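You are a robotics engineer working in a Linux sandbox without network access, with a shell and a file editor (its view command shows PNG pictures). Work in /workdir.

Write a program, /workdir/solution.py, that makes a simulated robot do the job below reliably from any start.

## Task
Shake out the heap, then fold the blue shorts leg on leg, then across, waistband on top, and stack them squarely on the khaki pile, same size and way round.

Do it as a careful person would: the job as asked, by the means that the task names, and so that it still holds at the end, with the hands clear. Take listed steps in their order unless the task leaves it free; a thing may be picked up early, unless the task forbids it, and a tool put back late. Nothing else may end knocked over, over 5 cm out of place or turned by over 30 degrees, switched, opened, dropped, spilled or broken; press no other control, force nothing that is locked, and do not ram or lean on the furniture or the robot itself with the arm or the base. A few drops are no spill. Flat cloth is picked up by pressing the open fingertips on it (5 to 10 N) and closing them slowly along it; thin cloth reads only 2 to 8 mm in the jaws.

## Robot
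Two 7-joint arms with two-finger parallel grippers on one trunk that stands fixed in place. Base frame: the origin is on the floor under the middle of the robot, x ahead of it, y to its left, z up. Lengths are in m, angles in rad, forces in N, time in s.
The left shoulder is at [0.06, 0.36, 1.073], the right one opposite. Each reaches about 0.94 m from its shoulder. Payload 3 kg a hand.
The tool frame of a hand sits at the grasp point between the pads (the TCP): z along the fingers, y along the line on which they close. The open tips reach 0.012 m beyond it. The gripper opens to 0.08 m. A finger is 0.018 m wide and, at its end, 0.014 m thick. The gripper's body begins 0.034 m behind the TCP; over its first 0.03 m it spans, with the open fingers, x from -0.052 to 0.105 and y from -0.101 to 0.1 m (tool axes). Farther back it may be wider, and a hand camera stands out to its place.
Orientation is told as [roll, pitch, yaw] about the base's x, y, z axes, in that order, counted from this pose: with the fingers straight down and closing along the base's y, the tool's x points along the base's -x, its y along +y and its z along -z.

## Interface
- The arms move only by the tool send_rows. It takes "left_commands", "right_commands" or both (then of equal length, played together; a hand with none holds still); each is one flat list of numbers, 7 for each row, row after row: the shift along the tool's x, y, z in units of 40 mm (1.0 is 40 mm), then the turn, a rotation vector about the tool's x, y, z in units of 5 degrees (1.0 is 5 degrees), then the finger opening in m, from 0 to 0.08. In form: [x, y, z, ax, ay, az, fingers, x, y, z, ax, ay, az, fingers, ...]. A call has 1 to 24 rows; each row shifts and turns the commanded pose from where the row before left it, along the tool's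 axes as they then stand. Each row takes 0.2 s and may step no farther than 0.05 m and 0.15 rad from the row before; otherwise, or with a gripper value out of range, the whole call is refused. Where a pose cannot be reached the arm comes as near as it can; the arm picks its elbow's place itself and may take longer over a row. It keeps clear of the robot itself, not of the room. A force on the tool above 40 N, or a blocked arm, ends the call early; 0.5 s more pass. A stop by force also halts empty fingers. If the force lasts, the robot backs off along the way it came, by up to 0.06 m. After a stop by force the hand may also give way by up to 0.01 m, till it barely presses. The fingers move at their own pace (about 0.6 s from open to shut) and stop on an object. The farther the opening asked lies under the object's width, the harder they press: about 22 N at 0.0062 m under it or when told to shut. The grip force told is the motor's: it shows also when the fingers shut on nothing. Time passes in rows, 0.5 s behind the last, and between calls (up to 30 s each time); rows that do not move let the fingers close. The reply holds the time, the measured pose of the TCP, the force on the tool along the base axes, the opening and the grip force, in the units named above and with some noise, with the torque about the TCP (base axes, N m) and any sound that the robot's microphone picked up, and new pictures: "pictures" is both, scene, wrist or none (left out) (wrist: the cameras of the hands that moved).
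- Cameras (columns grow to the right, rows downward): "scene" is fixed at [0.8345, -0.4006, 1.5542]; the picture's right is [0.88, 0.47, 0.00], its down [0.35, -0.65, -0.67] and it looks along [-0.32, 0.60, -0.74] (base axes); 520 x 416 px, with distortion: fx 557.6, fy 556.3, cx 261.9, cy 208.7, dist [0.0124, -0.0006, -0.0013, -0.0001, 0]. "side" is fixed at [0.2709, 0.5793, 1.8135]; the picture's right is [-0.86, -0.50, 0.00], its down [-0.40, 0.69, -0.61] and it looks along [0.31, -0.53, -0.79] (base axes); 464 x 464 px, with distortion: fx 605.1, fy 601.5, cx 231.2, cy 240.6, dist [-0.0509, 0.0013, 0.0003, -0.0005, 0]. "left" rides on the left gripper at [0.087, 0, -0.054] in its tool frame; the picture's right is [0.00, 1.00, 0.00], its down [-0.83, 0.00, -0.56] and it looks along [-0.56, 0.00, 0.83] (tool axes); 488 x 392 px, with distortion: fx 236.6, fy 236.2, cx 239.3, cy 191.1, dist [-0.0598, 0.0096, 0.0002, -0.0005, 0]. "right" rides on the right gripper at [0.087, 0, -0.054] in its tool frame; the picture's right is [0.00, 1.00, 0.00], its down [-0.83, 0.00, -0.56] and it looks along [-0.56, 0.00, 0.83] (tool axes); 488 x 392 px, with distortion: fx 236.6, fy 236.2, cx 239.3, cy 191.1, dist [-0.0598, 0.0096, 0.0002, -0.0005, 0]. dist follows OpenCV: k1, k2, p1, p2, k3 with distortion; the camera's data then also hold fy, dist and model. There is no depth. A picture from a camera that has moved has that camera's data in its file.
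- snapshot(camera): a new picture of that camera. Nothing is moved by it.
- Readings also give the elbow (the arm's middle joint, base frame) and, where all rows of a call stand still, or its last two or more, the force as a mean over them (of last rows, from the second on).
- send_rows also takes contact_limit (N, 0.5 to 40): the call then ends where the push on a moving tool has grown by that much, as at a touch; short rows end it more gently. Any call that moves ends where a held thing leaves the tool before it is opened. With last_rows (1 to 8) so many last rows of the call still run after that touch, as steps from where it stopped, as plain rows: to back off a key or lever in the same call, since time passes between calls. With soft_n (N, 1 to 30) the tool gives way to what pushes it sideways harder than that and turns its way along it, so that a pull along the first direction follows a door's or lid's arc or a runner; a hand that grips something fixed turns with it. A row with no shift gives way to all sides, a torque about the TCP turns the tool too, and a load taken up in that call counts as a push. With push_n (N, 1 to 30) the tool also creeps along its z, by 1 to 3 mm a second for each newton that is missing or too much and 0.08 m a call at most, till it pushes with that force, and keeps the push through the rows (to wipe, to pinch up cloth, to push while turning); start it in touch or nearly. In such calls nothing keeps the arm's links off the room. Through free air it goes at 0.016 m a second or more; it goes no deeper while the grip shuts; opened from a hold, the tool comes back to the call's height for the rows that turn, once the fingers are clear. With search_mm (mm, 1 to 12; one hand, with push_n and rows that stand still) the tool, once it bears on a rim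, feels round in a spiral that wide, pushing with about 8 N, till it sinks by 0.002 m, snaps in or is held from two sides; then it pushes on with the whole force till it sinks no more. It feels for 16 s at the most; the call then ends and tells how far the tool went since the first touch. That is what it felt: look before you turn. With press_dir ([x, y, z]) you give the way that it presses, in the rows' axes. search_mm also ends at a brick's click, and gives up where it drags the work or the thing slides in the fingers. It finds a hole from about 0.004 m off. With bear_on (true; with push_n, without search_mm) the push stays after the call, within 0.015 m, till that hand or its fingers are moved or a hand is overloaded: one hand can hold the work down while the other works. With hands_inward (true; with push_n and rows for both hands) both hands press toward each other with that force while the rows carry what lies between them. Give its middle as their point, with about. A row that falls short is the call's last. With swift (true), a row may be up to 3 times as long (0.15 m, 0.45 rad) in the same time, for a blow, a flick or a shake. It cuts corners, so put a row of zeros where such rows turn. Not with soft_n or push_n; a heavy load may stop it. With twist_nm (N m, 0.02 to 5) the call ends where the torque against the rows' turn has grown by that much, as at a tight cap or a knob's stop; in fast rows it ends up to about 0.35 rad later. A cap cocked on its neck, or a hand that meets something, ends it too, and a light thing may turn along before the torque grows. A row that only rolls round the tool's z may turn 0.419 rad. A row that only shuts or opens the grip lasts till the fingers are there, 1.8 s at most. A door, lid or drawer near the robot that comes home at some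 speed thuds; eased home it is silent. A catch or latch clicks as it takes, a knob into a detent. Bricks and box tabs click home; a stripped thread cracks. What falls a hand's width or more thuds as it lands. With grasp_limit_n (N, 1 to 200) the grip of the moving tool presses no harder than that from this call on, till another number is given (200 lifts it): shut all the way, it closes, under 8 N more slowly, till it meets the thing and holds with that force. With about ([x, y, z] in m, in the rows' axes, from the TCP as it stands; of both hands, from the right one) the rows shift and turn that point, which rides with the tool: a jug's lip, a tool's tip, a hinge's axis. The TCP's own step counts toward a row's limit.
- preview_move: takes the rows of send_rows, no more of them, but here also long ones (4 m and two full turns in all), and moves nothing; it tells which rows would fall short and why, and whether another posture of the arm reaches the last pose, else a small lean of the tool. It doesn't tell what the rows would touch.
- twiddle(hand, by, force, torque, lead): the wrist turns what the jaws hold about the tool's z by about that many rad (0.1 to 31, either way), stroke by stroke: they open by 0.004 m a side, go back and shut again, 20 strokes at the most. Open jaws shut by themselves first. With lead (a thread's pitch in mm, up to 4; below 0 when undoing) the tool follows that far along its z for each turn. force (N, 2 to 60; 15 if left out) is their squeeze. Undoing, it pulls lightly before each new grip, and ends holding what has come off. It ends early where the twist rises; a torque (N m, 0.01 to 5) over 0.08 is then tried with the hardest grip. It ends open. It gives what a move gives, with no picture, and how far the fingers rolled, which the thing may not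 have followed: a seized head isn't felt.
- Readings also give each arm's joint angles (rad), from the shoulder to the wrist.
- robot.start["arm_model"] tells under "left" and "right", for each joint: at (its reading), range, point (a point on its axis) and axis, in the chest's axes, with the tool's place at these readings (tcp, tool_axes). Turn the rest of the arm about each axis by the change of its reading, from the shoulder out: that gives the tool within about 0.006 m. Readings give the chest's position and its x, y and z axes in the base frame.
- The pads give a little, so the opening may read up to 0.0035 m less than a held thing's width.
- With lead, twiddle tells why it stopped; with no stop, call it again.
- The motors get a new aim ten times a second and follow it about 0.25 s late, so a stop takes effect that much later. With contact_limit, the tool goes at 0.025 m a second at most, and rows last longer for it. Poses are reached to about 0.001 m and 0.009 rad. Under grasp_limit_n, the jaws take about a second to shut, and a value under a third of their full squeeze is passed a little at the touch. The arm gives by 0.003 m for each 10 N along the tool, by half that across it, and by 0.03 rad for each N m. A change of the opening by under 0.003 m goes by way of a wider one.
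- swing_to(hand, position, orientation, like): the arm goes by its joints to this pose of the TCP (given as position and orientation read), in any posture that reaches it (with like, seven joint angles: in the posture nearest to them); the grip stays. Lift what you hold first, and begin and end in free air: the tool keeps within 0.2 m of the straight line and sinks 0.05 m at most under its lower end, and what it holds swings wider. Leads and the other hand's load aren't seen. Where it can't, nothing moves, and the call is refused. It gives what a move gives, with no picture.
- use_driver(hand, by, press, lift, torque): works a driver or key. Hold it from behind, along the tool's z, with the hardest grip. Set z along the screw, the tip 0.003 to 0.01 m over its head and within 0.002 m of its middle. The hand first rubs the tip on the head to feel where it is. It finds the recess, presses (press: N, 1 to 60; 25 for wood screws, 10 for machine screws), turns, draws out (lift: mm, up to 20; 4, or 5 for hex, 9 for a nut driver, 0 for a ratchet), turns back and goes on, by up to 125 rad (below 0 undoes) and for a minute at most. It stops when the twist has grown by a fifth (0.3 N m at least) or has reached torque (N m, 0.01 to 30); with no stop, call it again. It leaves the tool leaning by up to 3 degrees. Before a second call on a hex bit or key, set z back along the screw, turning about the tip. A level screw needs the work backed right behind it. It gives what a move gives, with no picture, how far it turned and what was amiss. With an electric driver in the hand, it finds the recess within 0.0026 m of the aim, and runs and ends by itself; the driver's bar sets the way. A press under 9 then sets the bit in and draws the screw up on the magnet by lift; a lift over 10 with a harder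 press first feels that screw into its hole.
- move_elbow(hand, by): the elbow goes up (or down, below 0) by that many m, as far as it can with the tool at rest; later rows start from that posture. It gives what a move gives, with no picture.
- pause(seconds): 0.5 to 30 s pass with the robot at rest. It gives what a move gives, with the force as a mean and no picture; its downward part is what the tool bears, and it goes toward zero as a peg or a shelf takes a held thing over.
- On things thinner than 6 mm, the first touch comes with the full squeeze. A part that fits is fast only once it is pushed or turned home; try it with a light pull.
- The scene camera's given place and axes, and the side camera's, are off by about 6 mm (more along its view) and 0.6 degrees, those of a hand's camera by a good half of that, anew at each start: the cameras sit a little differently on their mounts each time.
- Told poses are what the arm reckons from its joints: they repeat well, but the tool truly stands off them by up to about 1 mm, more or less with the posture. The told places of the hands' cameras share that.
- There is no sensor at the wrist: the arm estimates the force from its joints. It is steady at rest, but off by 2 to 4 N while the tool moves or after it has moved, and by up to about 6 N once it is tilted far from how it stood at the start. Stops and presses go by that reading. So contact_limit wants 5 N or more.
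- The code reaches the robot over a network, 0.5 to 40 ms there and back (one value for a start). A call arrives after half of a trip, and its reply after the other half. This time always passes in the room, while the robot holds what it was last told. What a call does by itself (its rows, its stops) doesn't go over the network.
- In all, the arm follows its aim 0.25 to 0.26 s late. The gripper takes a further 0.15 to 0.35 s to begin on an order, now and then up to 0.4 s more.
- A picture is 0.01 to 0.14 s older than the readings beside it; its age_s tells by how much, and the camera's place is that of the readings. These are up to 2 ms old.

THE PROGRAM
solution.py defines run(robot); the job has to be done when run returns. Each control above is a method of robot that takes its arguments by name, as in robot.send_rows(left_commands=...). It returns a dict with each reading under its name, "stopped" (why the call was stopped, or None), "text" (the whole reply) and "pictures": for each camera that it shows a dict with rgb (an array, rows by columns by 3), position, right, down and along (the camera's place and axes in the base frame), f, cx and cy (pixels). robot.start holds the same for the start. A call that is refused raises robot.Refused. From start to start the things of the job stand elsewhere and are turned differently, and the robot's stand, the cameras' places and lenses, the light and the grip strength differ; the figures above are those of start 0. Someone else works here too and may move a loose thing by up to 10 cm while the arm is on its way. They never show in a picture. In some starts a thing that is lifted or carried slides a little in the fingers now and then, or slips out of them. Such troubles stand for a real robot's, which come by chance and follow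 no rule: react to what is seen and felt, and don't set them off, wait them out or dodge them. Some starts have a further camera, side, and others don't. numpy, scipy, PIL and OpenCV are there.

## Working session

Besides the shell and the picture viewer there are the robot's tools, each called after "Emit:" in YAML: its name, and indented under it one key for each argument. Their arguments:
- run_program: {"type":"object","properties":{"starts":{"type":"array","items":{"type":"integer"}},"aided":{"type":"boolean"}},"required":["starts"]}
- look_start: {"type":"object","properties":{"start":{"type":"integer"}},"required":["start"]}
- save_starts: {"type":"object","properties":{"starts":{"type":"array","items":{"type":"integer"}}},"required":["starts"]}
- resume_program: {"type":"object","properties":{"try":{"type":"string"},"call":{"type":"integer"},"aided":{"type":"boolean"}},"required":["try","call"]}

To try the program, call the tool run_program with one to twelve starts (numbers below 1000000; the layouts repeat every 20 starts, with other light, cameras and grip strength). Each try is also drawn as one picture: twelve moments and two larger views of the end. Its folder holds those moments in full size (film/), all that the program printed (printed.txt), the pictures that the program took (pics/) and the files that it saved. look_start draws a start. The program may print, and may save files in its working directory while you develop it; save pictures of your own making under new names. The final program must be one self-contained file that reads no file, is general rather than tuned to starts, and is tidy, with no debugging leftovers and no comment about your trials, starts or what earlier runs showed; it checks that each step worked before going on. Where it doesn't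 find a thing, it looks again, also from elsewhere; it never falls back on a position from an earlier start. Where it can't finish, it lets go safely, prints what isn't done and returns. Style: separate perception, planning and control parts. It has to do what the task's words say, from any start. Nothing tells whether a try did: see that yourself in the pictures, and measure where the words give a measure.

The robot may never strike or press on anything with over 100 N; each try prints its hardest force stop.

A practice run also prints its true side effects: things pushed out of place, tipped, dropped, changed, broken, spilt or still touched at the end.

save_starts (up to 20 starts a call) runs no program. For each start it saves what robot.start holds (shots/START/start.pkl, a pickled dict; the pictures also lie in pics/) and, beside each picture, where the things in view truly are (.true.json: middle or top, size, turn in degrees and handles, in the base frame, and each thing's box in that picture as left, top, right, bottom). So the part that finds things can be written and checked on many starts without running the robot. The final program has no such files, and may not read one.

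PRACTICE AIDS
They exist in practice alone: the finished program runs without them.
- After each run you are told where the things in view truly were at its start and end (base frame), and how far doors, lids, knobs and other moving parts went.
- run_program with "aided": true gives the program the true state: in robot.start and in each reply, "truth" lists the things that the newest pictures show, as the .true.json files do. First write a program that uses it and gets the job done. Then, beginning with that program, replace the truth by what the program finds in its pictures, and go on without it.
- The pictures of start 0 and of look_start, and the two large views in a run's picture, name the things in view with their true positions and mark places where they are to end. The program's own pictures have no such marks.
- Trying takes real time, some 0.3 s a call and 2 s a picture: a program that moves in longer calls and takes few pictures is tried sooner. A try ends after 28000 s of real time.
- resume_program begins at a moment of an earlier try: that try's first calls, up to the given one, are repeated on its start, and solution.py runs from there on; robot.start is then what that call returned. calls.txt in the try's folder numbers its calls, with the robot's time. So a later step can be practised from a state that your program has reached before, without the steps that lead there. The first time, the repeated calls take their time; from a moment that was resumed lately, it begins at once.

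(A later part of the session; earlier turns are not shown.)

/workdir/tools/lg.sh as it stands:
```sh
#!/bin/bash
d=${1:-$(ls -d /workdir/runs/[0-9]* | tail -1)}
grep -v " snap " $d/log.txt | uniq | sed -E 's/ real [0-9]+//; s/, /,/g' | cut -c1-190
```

```bash
cd /workdir; for r in 011 012 013 014 015; do echo "=== $r"; awk '/^def run/,0' runs/${r}_start10/solution.py | head -45; tools/lg.sh runs/${r}_start10 | grep -v "^   q" | tail -14 | cut -c1-150; done 2>&1 | cut -c1-210
```

```text
=== 011
def run(robot):
    b=Bot(robot)
    b.go(**two(0.17,0.26,0.5,1.0),step=0.1)
    H=two(0,0,0,0,inn=0)
    pinch3(b,{'left':([0.53,0.125],H['left'][1],0.06,[0.004,0],0.004),'right':([0.53,-0.06],H['right'][1],0.06,[-0.004,0],0.004)},pictures='wrist',push=8); b.snap('side')
    w=b.cmd['left'][0][1]-b.cmd['right'][0][1]
    b.go(**path(two(0.125,w,0.53,0.87,inn=0)),step=0.04); b.snap('side')
    b.go(**path(two(0.15,w,0.58,1.04,inn=0),two(0.28,w,0.64,1.06,-20,inn=5)),step=0.05); b.snap('side')
    b.go(**path(two(0.28,w,0.66,1.02,-20,5),two(0.28,w,0.52,0.89,-20,5)),step=0.04); b.snap('side')
    b.go(**path(two(0.28,w,0.43,0.805,-25,5),two(0.28,w,0.405,0.785,-28,5)),step=0.04,pictures='wrist'); b.snap('side')
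    P={h:b.cmd[h][0] for h in HANDS}
    b.go(**{h:[(None,None,0.05),(None,),(P[h]+[-0.03,0,0.01],),(P[h]+[-0.04,0,0.1],None,0.08)] for h in HANDS})
    survey(b,'pack'); b.snap('side')
    off right [ 0.0001  0.0015 -0.0032] 0.013
   T [[0.597,0.062,0.89],[0.612,0.046,0.839],[0.706,0.12,0.805],[0.704,0.146,0.812]] neck [0.739,0.287,0.8] open 0.11 top 1.065 c [0.661,0.183,0.934]
#9 send 7r t 130.5 L[0.5217,0.2805,0.8883] g0.0062 F[-0.2,1.1,1.1] R[0.5192,0.0924,0.8883] g0.0062 F[2.5,0.0,1.7]
   T [[0.521,0.054,0.753],[0.569,0.043,0.752],[0.709,0.118,0.766],[0.7,0.149,0.768]] neck [0.717,0.3,0.756] open 0.22 top 0.896 c [0.571,0.184,0.795]
#11 send 5r t 132.4 L[0.4063,0.2806,0.7831] g0.0062 F[0.4,0.5,1.7] R[0.4034,0.0916,0.7839] g0.0062 F[1.9,-2.4,0.7]
   T [[0.514,0.052,0.751],[0.55,0.03,0.756],[0.658,0.103,0.766],[0.65,0.138,0.769]] neck [0.675,0.294,0.76] open 0.29 top 0.792 c [0.514,0.18,0.762]
#13 send 5r t 136.1 L[0.3665,0.2809,0.8837] g0.08 F[0.2,1.5,-0.8] R[0.3639,0.0927,0.8841] g0.08 F[2.0,-0.6,1.0]
   T [[0.514,0.052,0.751],[0.55,0.03,0.756],[0.658,0.104,0.766],[0.65,0.138,0.769]] neck [0.675,0.294,0.759] open 0.3 top 0.79 c [0.514,0.18,0.762]
#14 send 6r t 137.3 L[0.3735,0.2856,0.9084] g0.08 F[-0.4,1.9,-1.6] R[0.3766,0.0744,0.9319] g0.08 F[1.0,-1.1,0.9]
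   T [[0.514,0.052,0.751],[0.55,0.03,0.756],[0.658,0.104,0.766],[0.65,0.138,0.769]] neck [0.675,0.294,0.759] open 0.3 top 0.79 c [0.514,0.18,0.762]
    off left [-0.0665 -0.0444 -0.2616] 1.551
    off right [-0.0634  0.0944 -0.2381] 1.409
KEEP 1 pack
   T [[0.514,0.052,0.751],[0.55,0.03,0.756],[0.658,0.104,0.766],[0.65,0.138,0.769]] neck [0.675,0.294,0.759] open 0.3 top 0.79 c [0.514,0.18,0.762]
=== 012
def run(robot):
    b=Bot(robot)
    b.go(right=([0.36,-0.12,1.0],),left=([0.40,0.36,0.98],),step=0.1)
    b.go(right=([0.40,0.0,1.12],lean([0,1],5,PI/2)),left=([0.45,0.36,1.0],rpy()),step=0.1)
    edge_pinch(b,{'left':dict(p=[0.505,0.31],d=[0,-1],bite=0.06,yaw=0,z=0.010)},pictures='wrist',push=8); b.snap('side')
    R=lean([0,-1],20,0); R2=lean([0.26,-1],20,0.26)
    b.go(left=[([0.52,0.29,0.83],R),([0.56,0.38,0.87],R2)],step=0.03,pictures='wrist'); b.snap('side')
    b.go(left=[([0.53,0.52,0.86],R2)],right=[([0.42,0.2,1.1],lean([0,1],20,PI/2))],step=0.04,pictures='wrist'); b.snap('side')
    b.go(left=[([0.50,0.63,0.83],R2),([0.487,0.69,0.812],R2)],step=0.03,pictures='wrist'); b.snap('side')
    p=b.cmd['left'][0]
    b.go(left=[(None,None,0.05),(p+[-0.008,0.03,0.005],),(p+[-0.01,0.04,0.1],None,0.08)],right=([0.4,-0.1,1.1],))
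    look(b,'end',(0.54,0.58)); b.snap('side')
   T [[0.584,0.187,0.751],[0.608,0.187,0.757],[0.712,0.283,0.767],[0.699,0.309,0.764]] neck [0.642,0.446,0.762] open 0.22 top 0.887 c [0.565,0.325,0.7
#8 send 7r t 147.9 L[0.5312,0.5181,0.8608] g0.0087 F[-0.7,0.8,-0.2] R[0.4213,0.1995,1.0991] g0.08 F[1.9,-0.5,0.0]
   T [[0.597,0.31,0.751],[0.618,0.314,0.757],[0.702,0.422,0.766],[0.687,0.448,0.769]] neck [0.631,0.48,0.784] open 0.23 top 0.878 c [0.55,0.444,0.797]
#10 send 7r t 149.9 L[0.4887,0.6883,0.8141] g0.0087 F[0.4,-2.4,0.6] R[0.421,0.1995,1.0993] g0.08 F[1.8,0.2,-0.8]
   T [[0.576,0.431,0.788],[0.594,0.459,0.791],[0.666,0.561,0.799],[0.653,0.594,0.803]] neck [0.594,0.614,0.784] open 0.25 top 0.832 c [0.516,0.594,0.7
    off left [ 0.0017 -0.0017  0.0021] 0.006
   T [[0.576,0.431,0.788],[0.594,0.459,0.791],[0.666,0.561,0.799],[0.653,0.594,0.803]] neck [0.594,0.614,0.784] open 0.25 top 0.832 c [0.516,0.594,0.7
#12 send 10r t 152.9 L[0.4791,0.7283,0.9141] g0.08 F[-1.0,0.8,-0.9] R[0.4001,-0.1002,1.0992] g0.08 F[2.0,-0.1,1.4]
   T [[0.576,0.431,0.788],[0.594,0.458,0.791],[0.667,0.56,0.799],[0.655,0.593,0.801]] neck [0.594,0.614,0.784] open 0.26 top 0.828 c [0.516,0.593,0.79
    off left [ 0.0021 -0.0017  0.0021] 0.007
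#13 send 3r t 154.0 L[0.4411,0.5779,1.121] g0.08 F[0.4,1.0,-0.2] R[0.4001,-0.1002,1.0991] g0.08 F[1.6,0.5,2.4]
   T [[0.576,0.431,0.788],[0.594,0.458,0.791],[0.667,0.56,0.799],[0.655,0.593,0.801]] neck [0.594,0.614,0.784] open 0.26 top 0.828 c [0.516,0.593,0.79
KEEP 1 end
   T [[0.576,0.431,0.788],[0.594,0.458,0.791],[0.667,0.56,0.799],[0.655,0.593,0.801]] neck [0.594,0.614,0.784] open 0.26 top 0.828 c [0.516,0.593,0.79
=== 013
def run(robot):
    b=Bot(robot)
    b.go(right=([0.36,-0.12,1.0],),left=([0.40,0.36,0.98],))
    b.go(right=([0.40,-0.05,1.12],lean([0,1],5,PI/2)),left=([0.45,0.36,1.0],rpy()))
    edge_pinch(b,{'left':dict(p=[0.53,0.31],d=[0,-1],bite=0.06,yaw=0,z=0.010)},push=8)
    up=Rot.from_euler('y',np.radians(-20)).as_matrix()
    R=up@lean([0,-1],10,0); R2=Rot.from_euler('z',0.26).as_matrix()@up@lean([0,-1],25,0)
    b.go(left=[([0.54,0.28,0.85],R),([0.57,0.34,0.935],R2)],step=0.03); b.snap('side')
    b.go(left=[([0.565,0.44,0.935],R2)],right=[([0.42,0.15,1.1],lean([0,1],20,PI/2))],step=0.04); b.snap('side')
    b.go(left=[([0.545,0.56,0.88],R2)],step=0.03,pictures='wrist'); b.snap('side'); b.snap('right')
    R3=lean([0.26,-1],20,0.26)
    b.go(left=[([0.52,0.65,0.83],R3),([0.51,0.70,0.812],R3)],step=0.03,pictures='wrist'); b.snap('side')
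    p=b.cmd['left'][0]
    b.go(left=[(None,None,0.05),(p+[-0.008,0.03,0.005],),(p+[-0.01,0.04,0.1],None,0.08)],right=([0.4,-0.1,1.1],))
    look(b,'end',(0.58,0.58)); b.snap('side')
#7 send 6r t 146.9 L[0.5653,0.4395,0.9351] g0.0078 F[-1.5,-1.3,-1.0] R[0.4205,0.1499,1.1004] g0.08 F[2.1,-0.2,1.2]
   T [[0.607,0.314,0.751],[0.652,0.306,0.753],[0.66,0.426,0.759],[0.668,0.437,0.802]] neck [0.566,0.523,0.866] open 0.17 top 0.956 c [0.568,0.405,0.83
#9 send 5r t 148.4 L[0.5454,0.5599,0.8804] g0.0078 F[-0.2,-1.1,-0.9] R[0.4202,0.1495,1.1002] g0.08 F[1.9,0.1,0.5]
   T [[0.608,0.372,0.751],[0.653,0.371,0.753],[0.645,0.45,0.764],[0.663,0.501,0.779]] neck [0.548,0.589,0.789] open 0.21 top 0.901 c [0.557,0.482,0.81
   T [[0.608,0.372,0.751],[0.653,0.371,0.754],[0.644,0.45,0.764],[0.663,0.501,0.779]] neck [0.548,0.589,0.789] open 0.21 top 0.901 c [0.557,0.482,0.81
#12 send 6r t 150.2 L[0.5112,0.6991,0.8142] g0.0078 F[-0.8,-3.4,3.0] R[0.4198,0.1494,1.1004] g0.08 F[0.8,-0.1,0.6]
   T [[0.605,0.455,0.783],[0.616,0.476,0.789],[0.627,0.546,0.785],[0.649,0.601,0.803]] neck [0.507,0.637,0.784] open 0.23 top 0.834 c [0.519,0.598,0.7
   T [[0.605,0.455,0.783],[0.616,0.476,0.789],[0.627,0.546,0.785],[0.649,0.6,0.803]] neck [0.507,0.637,0.784] open 0.23 top 0.834 c [0.519,0.598,0.799
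#14 send 9r t 153.5 L[0.5016,0.7397,0.9132] g0.08 F[-0.6,0.3,-0.6] R[0.3984,-0.1004,1.0998] g0.08 F[1.6,0.1,0.3]
   T [[0.605,0.455,0.783],[0.616,0.474,0.789],[0.627,0.545,0.784],[0.654,0.602,0.793]] neck [0.507,0.637,0.785] open 0.24 top 0.83 c [0.52,0.597,0.798
#15 send 3r t 154.6 L[0.4805,0.5798,1.12] g0.08 F[-0.4,1.3,-0.1] R[0.3996,-0.0999,1.0996] g0.08 F[-0.1,1.7,0.8]
   T [[0.605,0.455,0.783],[0.616,0.474,0.789],[0.627,0.545,0.784],[0.654,0.602,0.793]] neck [0.507,0.637,0.785] open 0.24 top 0.83 c [0.52,0.597,0.798
KEEP 1 end
   T [[0.605,0.455,0.783],[0.616,0.474,0.789],[0.627,0.545,0.784],[0.654,0.602,0.793]] neck [0.507,0.637,0.785] open 0.24 top 0.83 c [0.52,0.597,0.798
=== 014
def run(robot):
    b=Bot(robot)
    b.go(**two(0.17,0.26,0.5,1.0),step=0.1)
    H=two(0,0,0,0,inn=0)
    pinch3(b,{'left':([0.535,0.13],H['left'][1],0.05,[0.004,0],0.004),'right':([0.535,-0.075],H['right'][1],0.05,[-0.004,0],0.004)},push=8)
    w=b.cmd['left'][0][1]-b.cmd['right'][0][1]
    hd=np.radians(5); a=np.array([np.cos(hd),np.sin(hd)]); E=np.array([0.385,0.27])
    F=lambda d,z,tr,tl: foldpose(E+a*d,w,hd,z,tr,tl)
    b.go(**path(foldpose([0.535,-0.075],w,0,0.87,0,0),foldpose([0.56,-0.05],w,0,1.05,10,10),F(0.24,1.10,45,35),F(0.30,1.07,58,45)),step=0.05); b.snap('side')
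    b.go(**path(F(0.30,1.03,58,45),F(0.24,0.95,52,45),F(0.15,0.88,40,35)),step=0.04); b.snap('side')
    b.go(**path(F(0.04,0.815,28,15),F(0,0.805,25,10)),step=0.04); b.snap('side')
    P={h:b.cmd[h][0] for h in HANDS}
    b.go(**{h:[(None,None,0.05),(P[h]+[-0.01,0,0.005],),(P[h]+[-0.015,0,0.08],rpy(0,0,YAW[h]),0.08)] for h in HANDS})
    b.go(right=([0.42,0.05,1.1],lean([0,1],20,PI/2)),left=([0.44,0.48,1.0],rpy(0,0,-1.0)),step=0.1)
    look(b,'pack',(0.56,0.42)); b.snap('side')
    l=np.array([-a[1],a[0]]); g=E+l*(w+0.033)+a*0.15
    edge_pinch(b,{'left':dict(p=g,d=-l,bite=0.055,yaw=0,z=0.042)},push=8,pictures='wrist'); b.snap('side')
    R2=lean([0.26,-1],10,0.26); p=b.cmd['left'][0]; T=np.array([0.531,0.703,0.812])
    b.go(left=[(p+[0,0.01,0.008],),((p+T)/2+[0.0,0,0.004],)],step=0.03); b.snap('side')
    b.go(left=[(T,R2)],step=0.03); b.snap('side')
    p=T
    b.go(left=[(None,None,0.05),(p+[-0.008,0.03,0.005],),(p+[-0.01,0.04,0.1],None,0.08)],right=([0.4,-0.1,1.1],))
    look(b,'end',(0.58,0.58)); b.snap('side')
#15 send 7r t 137.3 L[0.5183,0.4735,0.8005] g0.0 F[-1.0,2.5,-0.3] R[0.3846,0.2153,0.8953] g0.0798 F[1.4,-0.6,1.0]
   T [[0.362,-0.098,0.774],[0.326,-0.15,0.759],[0.777,-0.047,0.769],[0.771,-0.004,0.764]] neck [0.804,0.139,0.752] open 0.5 top 0.784 c [0.566,0.024,0
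    off left [ 0.0006 -0.0003 -0.006 ] 0.006
   T [[0.362,-0.098,0.774],[0.326,-0.15,0.759],[0.777,-0.047,0.769],[0.771,-0.004,0.764]] neck [0.804,0.139,0.752] open 0.5 top 0.784 c [0.566,0.024,0
#17 send 5r t 139.0 L[0.5242,0.5877,0.8109] g0.0 F[0.3,0.1,0.1] R[0.3846,0.2155,0.8953] g0.0798 F[0.6,0.4,1.9]
   T [[0.362,-0.098,0.774],[0.326,-0.15,0.759],[0.777,-0.047,0.769],[0.771,-0.004,0.764]] neck [0.804,0.139,0.752] open 0.5 top 0.784 c [0.566,0.024,0
#19 send 4r t 140.3 L[0.5314,0.7025,0.8139] g0.0 F[-0.6,0.4,0.6] R[0.3845,0.2154,0.8955] g0.0798 F[0.1,-0.3,0.6]
   T [[0.362,-0.098,0.774],[0.326,-0.15,0.759],[0.777,-0.047,0.769],[0.771,-0.004,0.764]] neck [0.804,0.139,0.752] open 0.5 top 0.784 c [0.566,0.024,0
#21 send 11r t 143.4 L[0.522,0.7426,0.9147] g0.0798 F[-1.3,0.9,0.5] R[0.4007,-0.101,1.1013] g0.0798 F[2.1,0.3,0.1]
   T [[0.362,-0.098,0.774],[0.326,-0.15,0.759],[0.777,-0.047,0.769],[0.771,-0.004,0.764]] neck [0.804,0.139,0.752] open 0.5 top 0.784 c [0.566,0.024,0
#22 send 3r t 145.2 L[0.4801,0.5813,1.1215] g0.0798 F[0.4,0.2,0.0] R[0.4009,-0.1007,1.1014] g0.0798 F[-0.1,3.0,-0.2]
   T [[0.362,-0.098,0.774],[0.326,-0.15,0.759],[0.777,-0.047,0.769],[0.771,-0.004,0.764]] neck [0.804,0.139,0.752] open 0.5 top 0.784 c [0.566,0.024,0
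KEEP 2 end
   T [[0.362,-0.098,0.774],[0.326,-0.15,0.759],[0.777,-0.047,0.769],[0.771,-0.004,0.764]] neck [0.804,0.139,0.752] open 0.5 top 0.784 c [0.566,0.024,0
=== 015
def run(robot):
    b=Bot(robot)
    b.go(**two(0.17,0.28,0.5,1.0),step=0.1)
    H=two(0,0,0,0,inn=10)
    pinch3(b,{'left':([0.535,0.125],H['left'][1],0.05,[0.004,0],0.004),'right':([0.535,-0.072],H['right'][1],0.05,[-0.004,0],0.004)},push=8)
    w=b.cmd['left'][0][1]-b.cmd['right'][0][1]
    hd=np.radians(5); a=np.array([np.cos(hd),np.sin(hd)]); E=np.array([0.385,0.27])
    F=lambda d,z,tr,tl: fp(E+a*d,w,hd,z,tr,tl,15,8)
    b.go(**path(fp([0.535,-0.075],w,0,0.87,0,0),fp([0.56,-0.05],w,0,1.05,10,10),F(0.24,1.10,45,35),F(0.30,1.07,55,45)),step=0.05); b.snap('side')
    b.go(**path(F(0.30,1.03,55,45),F(0.24,0.95,50,45),F(0.15,0.88,40,35)),step=0.04); b.snap('side')
    b.go(**path(F(0.04,0.815,25,15),F(0,0.805,22,10)),step=0.04); b.snap('side')
    P={h:b.cmd[h][0] for h in HANDS}
    b.go(**{h:[(None,None,0.05),(P[h]+[-0.01,0,0.005],),(P[h]+[-0.015,0,0.08],lean([0,1 if h=='right' else -1],10,YAW[h]),0.08)] for h in HANDS})
    b.go(right=([0.42,0.05,1.1],lean([0,1],20,PI/2)),step=0.1); b.go(left=([0.44,0.48,1.0],rpy(0,0,-1.0)),step=0.1)
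    look(b,'pack',(0.56,0.42)); b.snap('side')
    l=np.array([-a[1],a[0]]); g=E+l*(w+0.033)+a*0.15
    edge_pinch(b,{'left':dict(p=g,d=-l,bite=0.055,yaw=0,z=0.042)},push=8,pictures='wrist'); b.snap('side')
    R2=lean([0.26,-1],10,0.26); p=b.cmd['left'][0]; T=np.array([0.531,0.703,0.812])
    b.go(left=[(p+[0,0.01,0.008],),((p+T)/2+[0.0,0,0.004],)],step=0.03); b.snap('side')
    b.go(left=[(T,R2)],step=0.03); b.snap('side')
    p=T
    b.go(left=[(None,None,0.05),(p+[-0.008,0.03,0.005],),(p+[-0.01,0.04,0.1],None,0.08)],right=([0.4,-0.1,1.1],))
    look(b,'end',(0.58,0.58)); b.snap('side')
    off left [ 0.0001 -0.0039 -0.0022] 0.01
   T [[0.555,0.351,0.751],[0.612,0.437,0.789],[0.653,0.507,0.804],[0.597,0.442,0.817]] neck [0.619,0.605,0.828] open 0.29 top 0.838 c [0.509,0.509,0.7
#20 send 4r t 141.8 L[0.5317,0.6994,0.8096] g0.0083 F[-2.0,-4.1,3.2] R[0.4196,0.048,1.099] g0.0796 F[1.1,0.6,2.0]
   T [[0.58,0.441,0.795],[0.631,0.561,0.791],[0.665,0.633,0.804],[0.62,0.566,0.815]] neck [0.623,0.735,0.823] open 0.3 top 0.837 c [0.522,0.621,0.798]
    off left [ 0.0007 -0.0036 -0.0024] 0.011
   T [[0.58,0.441,0.795],[0.631,0.561,0.791],[0.665,0.633,0.804],[0.62,0.566,0.815]] neck [0.623,0.735,0.823] open 0.3 top 0.837 c [0.522,0.621,0.798]
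#22 send 7r t 144.9 L[0.5229,0.7402,0.9093] g0.08 F[-0.9,0.3,0.9] R[0.3997,-0.1013,1.0987] g0.0796 F[-0.2,3.2,-0.7]
   T [[0.58,0.44,0.795],[0.631,0.562,0.791],[0.669,0.634,0.798],[0.624,0.563,0.805]] neck [0.629,0.738,0.814] open 0.31 top 0.834 c [0.522,0.62,0.798]
    off left [ 0.0019 -0.0028 -0.0027] 0.005
#23 send 3r t 146.8 L[0.4818,0.5791,1.1172] g0.08 F[-1.6,-0.7,0.2] R[0.3998,-0.1009,1.0989] g0.0796 F[0.9,2.0,1.9]
   T [[0.58,0.44,0.795],[0.631,0.562,0.791],[0.669,0.634,0.798],[0.624,0.563,0.805]] neck [0.629,0.738,0.814] open 0.31 top 0.834 c [0.522,0.62,0.798]
    off left [ 0.0018 -0.0009 -0.0028] 0.003
KEEP 2 end
   T [[0.58,0.44,0.795],[0.631,0.562,0.791],[0.669,0.634,0.798],[0.624,0.563,0.805]] neck [0.629,0.738,0.814] open 0.31 top 0.834 c [0.522,0.62,0.798]
```

```bash
cd /workdir; wc -l src/*; cat src/a_head.py src/b_see.py
```

```text
  121 src/a_head.py
  224 src/b_see.py
  279 src/c_plan.py
  184 src/d_ctl.py
  280 src/e_job.py
   56 src/z_harness.py
 1144 total
"""Shake out the blue shorts, fold them leg on leg and across, and stack them on the khaki pile.

The heap is passed from hand to hand by its lowest tip until it hangs by the two outer hem
corners. Laid down like that it shows its waistband, by which it is shaken and laid flat. The left
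leg is turned onto the right one. Both hands then pinch the line of the cross fold, lift it and lay
the pack down with its left edge on the pile, from where the left hand draws it into place.
The hand cameras check every step; a step that went wrong is done again.
"""
import re
from contextlib import suppress
from dataclasses import dataclass
from enum import IntEnum
from typing import NamedTuple, Optional

import cv2
import numpy as np
from scipy.ndimage import map_coordinates
from scipy.optimize import least_squares
from scipy.spatial.transform import Rotation

HANDS = ("left", "right")
SIDE = {"left": 1.0, "right": -1.0}
OTHER = {"left": "right", "right": "left"}
SHOULDER = {"left": np.array([0.06, 0.36]), "right": np.array([0.06, -0.36])}
X_AXIS, Y_AXIS = np.eye(2)
FINGERS_DOWN = np.diag([-1.0, 1.0, -1.0])
FINGERTIP = 0.012
OPEN = 0.08

TABLE_Z = 0.75
TABLE_NEAR = 0.285
TABLE_RIGHT = -0.15
PILE_TOP = TABLE_Z + 0.032
PILE_HALF_SIZE = np.array([0.139, 0.158])
LAYER = 0.001

# Outlines run counter-clockwise in the garment's own frame: x toward the waistband, y to the left.
# The flat and the halved shorts have their origin in the middle of the waistband.
SIDE_SEAM = [(0.0, 0.19), (-0.04, 0.193), (-0.10, 0.222), (-0.15, 0.245), (-0.20, 0.258),
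             (-0.28, 0.275), (-0.35, 0.287), (-0.46, 0.30)]
INSEAM = [(-0.46, 0.045), (-0.29, 0.015)]
RIGHT_HALF = [(x, -y) for x, y in (SIDE_SEAM + INSEAM)[::-1]]
FLAT_SHAPE = SIDE_SEAM + INSEAM + RIGHT_HALF
HALF_SHAPE = [(0.0, 0.0), (-0.27, 0.0)] + RIGHT_HALF
FOLDED_SHAPE = [(0.136, 0.154), (-0.129, 0.155), (-0.134, -0.119), (0.049, -0.146),
                (0.058, -0.07), (0.132, -0.032)]


class Setback(Exception):
    """A step did not work out; the job can go on from a new look."""


# ======================================================================================
# Geometry
# ======================================================================================

def unit(vector):
    vector = np.asarray(vector, float)
    return vector / max(np.linalg.norm(vector), 1e-9)


def direction(angle):
    return np.array([np.cos(angle), np.sin(angle)])


def angle_of(vector):
    return np.arctan2(vector[1], vector[0])


def wrap(angle, around=0.0, period=2 * np.pi):
    return (angle - around + period / 2) % period - period / 2 + around


def at(xy, z):
    return np.array([xy[0], xy[1], z])


def upright(yaw=0.0):
    """The tool's rotation with the fingers straight down."""
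    return Rotation.from_euler("z", yaw).as_matrix() @ FINGERS_DOWN


def leaning(rotation, toward, degrees):
    """The rotation tipped so that the fingers point that far toward a level direction."""
    x, y = unit(toward)
    return Rotation.from_rotvec(np.array([y, -x, 0.0]) * np.radians(degrees)).as_matrix() @ rotation


def blend(first, second, share):
    turn = Rotation.from_matrix(first.T @ second).as_rotvec()
    return first @ Rotation.from_rotvec(turn * share).as_matrix()


@dataclass
class Frame:
    """A place and a heading on the table."""
    origin: np.ndarray
    heading: float

    @property
    def ahead(self):
        return direction(self.heading)

    @property
    def left(self):
        return direction(self.heading + np.pi / 2)

    def to_base(self, points):
        return self.origin + np.asarray(points, float) @ np.array([self.ahead, self.left])

    def to_own(self, points):
        return (np.asarray(points, float) - self.origin) @ np.array([self.ahead, self.left]).T


def along_outline(corners, spacing=0.008):
    corners = np.array(corners + corners[:1], float)
    run = np.r_[0, np.cumsum(np.linalg.norm(np.diff(corners, axis=0), axis=1))]
    marks = np.arange(0, run[-1], spacing)
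    return np.c_[np.interp(marks, run, corners[:, 0]), np.interp(marks, run, corners[:, 1])]


# ======================================================================================
# Perception
# ======================================================================================

CELL = 0.002
GRID_CORNER = np.array([0.18, -0.30])
GRID = np.stack(np.meshgrid(np.arange(420), np.arange(620), indexing="ij"), -1) * CELL + GRID_CORNER
ON_TABLE = (GRID[..., 0] > TABLE_NEAR + 0.015) & (GRID[..., 1] > TABLE_RIGHT + 0.015)
FINGERS_IN_PICTURE = np.array([[0, 392], [0, 360], [105, 245], [168, 245], [168, 325], [110, 362],
                               [375, 362], [312, 325], [312, 245], [380, 245], [488, 360], [488, 392]])


def project(picture, points):
    """The pixels of points in the base frame; points behind the camera land outside the picture."""
    axes = np.array([picture["right"], picture["down"], picture["along"]], float)
    local = (points - np.array(picture["position"])) @ axes.T
    depth = np.maximum(local[..., 2], 1e-6)
    x, y = np.clip(local[..., 0] / depth, -3, 3), np.clip(local[..., 1] / depth, -3, 3)
    k1, k2, p1, p2, k3 = picture.get("dist", [0.0] * 5)
    r2 = np.minimum(x * x + y * y, 4.0)
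    radial = 1 + r2 * (k1 + r2 * (k2 + r2 * k3))
    u = picture["f"] * (x * radial + 2 * p1 * x * y + p2 * (r2 + 2 * x * x)) + picture["cx"]
    v = picture.get("fy", picture["f"]) * (y * radial + p1 * (r2 + 2 * y * y) + 2 * p2 * x * y) + picture["cy"]
    return u.astype(np.float32), v.astype(np.float32)


def largest_patch(mask):
    """The connected part of a mask that covers most of the table, with its specks and holes closed."""
    mask = cv2.morphologyEx(mask.astype(np.uint8), cv2.MORPH_OPEN, np.ones((3, 3), np.uint8))
    count, labels = cv2.connectedComponents(mask)
    sizes = np.bincount(labels[ON_TABLE], minlength=count + 1)[1:]
    if sizes.max() * CELL ** 2 < 0.001:
        return np.zeros(mask.shape, bool)
    patch = (labels == 1 + sizes.argmax()).astype(np.uint8)
    return cv2.morphologyEx(patch, cv2.MORPH_CLOSE, np.ones((3, 3), np.uint8)) > 0


def sample(field, points, order=1):
    return map_coordinates(field, ((points - GRID_CORNER) / CELL).T, order=order, mode="nearest")


class Fit(NamedTuple):
    frame: Frame
    typical: float
    worst: float


class Silhouette:
    """What a thing covers, seen from above, and the part of the table about which nothing is known."""

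    def __init__(self, mask, hidden):
        self.points = GRID[mask]
        self.area = len(self.points) * CELL ** 2
        inside = cv2.distanceTransform(mask.astype(np.uint8), cv2.DIST_L2, cv2.DIST_MASK_PRECISE)
        outside = cv2.distanceTransform((~mask).astype(np.uint8), cv2.DIST_L2, cv2.DIST_MASK_PRECISE)
        self.distance = np.where(mask, 0.5 - inside, np.minimum(outside - 0.5, 500)) * CELL
        self.hidden = cv2.dilate(hidden.astype(np.uint8), np.ones((7, 7), np.uint8))
        self.rim = GRID[mask & (inside < 1.5) & (self.hidden == 0)]

    @property
    def middle(self):
        return self.points.mean(0)

    def tip(self, toward, near=None, within=0.07):
        """The point that lies farthest in a direction, of all points or of those near a place."""
        points = self.points
        if near is not None:
            points = points[np.linalg.norm(points - near, axis=1) < within]
        if not len(points):
            raise Setback("a corner of the shorts is not where their outline puts it")
        reach = points @ unit(toward)
        front = points[reach > reach.max() - 0.003]
        return front[np.linalg.norm(front - np.median(front, 0), axis=1).argmin()]

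    def inward(self, point):
        """The direction from a point on the rim into the cloth around it."""
        return unit(self.points[np.linalg.norm(self.points - point, axis=1) < 0.06].mean(0) - point)

    def cover(self, point, radius):
        """The share of a disc that is covered."""
        return np.sum(np.linalg.norm(self.points - point, axis=1) < radius) * CELL ** 2 / (np.pi * radius ** 2)

    def edge(self, start, toward):
        """Where a straight line from a point on the cloth leaves the cloth."""
        line = start + np.arange(0, 0.45, 0.001)[:, None] * unit(toward)
        return line[np.argmax(sample(self.distance, line) > 0)]

    def fit(self, outline, guess):
        """Shifts and turns an outline from a guess until it lies on the rim."""
        def placed(pose):
            return Frame(pose[:2], pose[2]).to_base(outline)

        pose = np.r_[guess.origin, guess.heading]
        for scale in (0.02, 0.004):
            shown = sample(self.hidden, placed(pose), order=0) == 0
            if shown.mean() < 0.3:
                return Fit(guess, np.inf, np.inf)
            pose = least_squares(lambda p: sample(self.distance, placed(p)[shown]), pose, loss="cauchy",
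                                 f_scale=scale, x_scale=[0.01, 0.01, 0.05], max_nfev=30).x
        misses = np.abs(sample(self.distance, placed(pose)[shown]))
        return Fit(Frame(pose[:2], wrap(pose[2])), misses.mean(), misses.max())

    def fit_whole(self, shape, headings):
        """The best fit of a closed shape; cloth outside the shape counts as a miss too."""
        outline = along_outline(shape)
        polygon = np.float32(shape)
        moments = cv2.moments(polygon)
        middle = np.array([moments["m10"], moments["m01"]]) / moments["m00"]
        guesses = [Frame(Frame(self.middle, heading).to_base(-middle), heading) for heading in headings]
        best = min((self.fit(outline, guess) for guess in guesses), key=lambda fit: fit.typical)
        beyond = [-cv2.pointPolygonTest(polygon, (float(x), float(y)), True)
                  for x, y in best.frame.to_own(self.rim[::3])]
        return best._replace(worst=max([best.worst] + beyond))


class View:
    """The pictures of the hand cameras, laid flat on the table at a height, or at one for each cell."""

    def __init__(self, pictures, height=TABLE_Z + 0.004):
        plane = np.dstack([GRID, np.broadcast_to(height, GRID.shape[:2])])
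        nearest = np.full(GRID.shape[:2], np.inf)
        self.warmth = np.zeros(GRID.shape[:2], np.float32)
        for picture in pictures:
            rgb = cv2.GaussianBlur(picture["rgb"].astype(np.float32), (0, 0), 0.8)
            warmth = (rgb[..., 0] - rgb[..., 2]) / (rgb[..., 0] + rgb[..., 2] + 10)
            clear = cv2.fillPoly(np.ones(warmth.shape, np.uint8), [FINGERS_IN_PICTURE], 0)
            u, v = project(picture, plane)
            distance = np.linalg.norm(plane - np.array(picture["position"]), axis=-1)
            better = (cv2.remap(clear, u, v, cv2.INTER_NEAREST) > 0) & (distance < nearest)
            self.warmth[better] = cv2.remap(warmth, u, v, cv2.INTER_LINEAR, borderMode=cv2.BORDER_REPLICATE)[better]
            nearest[better] = distance[better]
        self.seen = np.isfinite(nearest)
        self.blue = largest_patch(self.seen & (self.warmth < -0.05))
        self.shorts = Silhouette(self.blue, ~self.seen)

    def pile(self):
        """Khaki is far less warm in colour than the wood around it, but not blue."""
        hidden = ~self.seen | (cv2.dilate(self.blue.astype(np.uint8), np.ones((5, 5), np.uint8)) > 0)
        free = ON_TABLE & ~hidden
        wood = np.percentile(self.warmth[free], 70)
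        khaki = largest_patch(free & (self.warmth < 0.6 * wood))
        if khaki.any():
            khaki = largest_patch(free & (self.warmth < (wood + np.median(self.warmth[khaki])) / 2))
        return Silhouette(khaki, hidden)


def beside_pile(pile, points):
    """How far points are from the pile's footprint; zero on it."""
    return np.linalg.norm(np.maximum(np.abs(pile.to_own(points)) - PILE_HALF_SIZE, 0), axis=-1)


def draped_height(pile):
    """The height of the rim of a pack that lies on the pile, on the table or across both."""
    return TABLE_Z + 0.01 + (PILE_TOP - TABLE_Z) * np.clip(1 - beside_pile(pile, GRID) / 0.08, 0, 1)


def find_pile(view, last=None):
    """The frame of the pile's top garment, or None; the last known frame helps when it is part covered."""
    pile = view.pile()
    if pile.area < 0.015:
        return None
    if last is not None and pile.area < 0.055:
        fit = pile.fit(along_outline(FOLDED_SHAPE), last)
    else:
        fit = pile.fit_whole(FOLDED_SHAPE, np.radians(np.arange(-180, 180, 30)))
    return fit.frame if fit.typical < 0.008 else None


def find_flat(shorts):
    """The frame of shorts that lie spread out smoothly with the waistband away from the robot, or None."""
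    if shorts.area < 0.18:
        return None
    fit = shorts.fit_whole(FLAT_SHAPE, [0.0])
    return fit.frame if fit.typical < 0.008 and fit.worst < 0.028 else None


def find_half(shorts):
    """The frame of shorts that lie leg on leg, or None."""
    if not 0.085 < shorts.area < 0.135:
        return None
    fit = shorts.fit_whole(HALF_SHAPE, [0.0])
    return fit.frame if fit.typical < 0.011 and fit.worst < 0.035 else None


def find_pack(shorts):
    """The frame of shorts that are folded like those on the pile, or None."""
    if not 0.05 < shorts.area < 0.095:
        return None
    fit = shorts.fit_whole(FOLDED_SHAPE, np.radians([-20, 0, 20]))
    return fit.frame if fit.typical < 0.012 and fit.worst < 0.04 else None


def find_waistband(shorts, facing):
    """The left and right end of a bare waistband on the side of the shorts that faces that way, or None."""
    if shorts.area < 0.11:
        return None
    for turn, spread in np.radians([(0, 30), (12, 30), (-12, 30), (0, 18), (12, 18), (-12, 18)]):
        ends = sorted((shorts.tip(direction(facing + turn + side * spread)) for side in (1, -1)), key=lambda end: -end[1])
        chord = np.linspace(*ends, 40)
        straight = np.abs(sample(shorts.distance, chord)).max() < 0.028
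        pointed = all(shorts.cover(end, 0.045) < 0.44 for end in ends)
        if straight and pointed and 0.30 < np.linalg.norm(ends[0] - ends[1]) < 0.41:
            return ends
    return None


def find_diagonal(shorts):
    """The left and right hem corner of shorts that were laid down by a hem and a waist corner, or None.

    The free hem corner then lies nearest to the robot, more than a side seam's length from the held one.
    """
    near = shorts.tip(-X_AXIS)
    left, right = (shorts.tip(direction(side * np.radians(55))) for side in (1, -1))
    corners = max((left, near), (near, right), key=lambda pair: np.linalg.norm(pair[0] - pair[1]))
    return corners if shorts.area > 0.08 and np.linalg.norm(corners[0] - corners[1]) > 0.53 else None


def edge_errors(shorts, pile):
    """How far the far, left, near and right edge of the shorts lie outside those of the pile."""
    own = pile.to_own(shorts.points)
    high, low = np.max(FOLDED_SHAPE, 0), np.min(FOLDED_SHAPE, 0)
    return np.r_[np.percentile(own, 99.9, axis=0) - high, low - np.percentile(own, 0.1, axis=0)]
```

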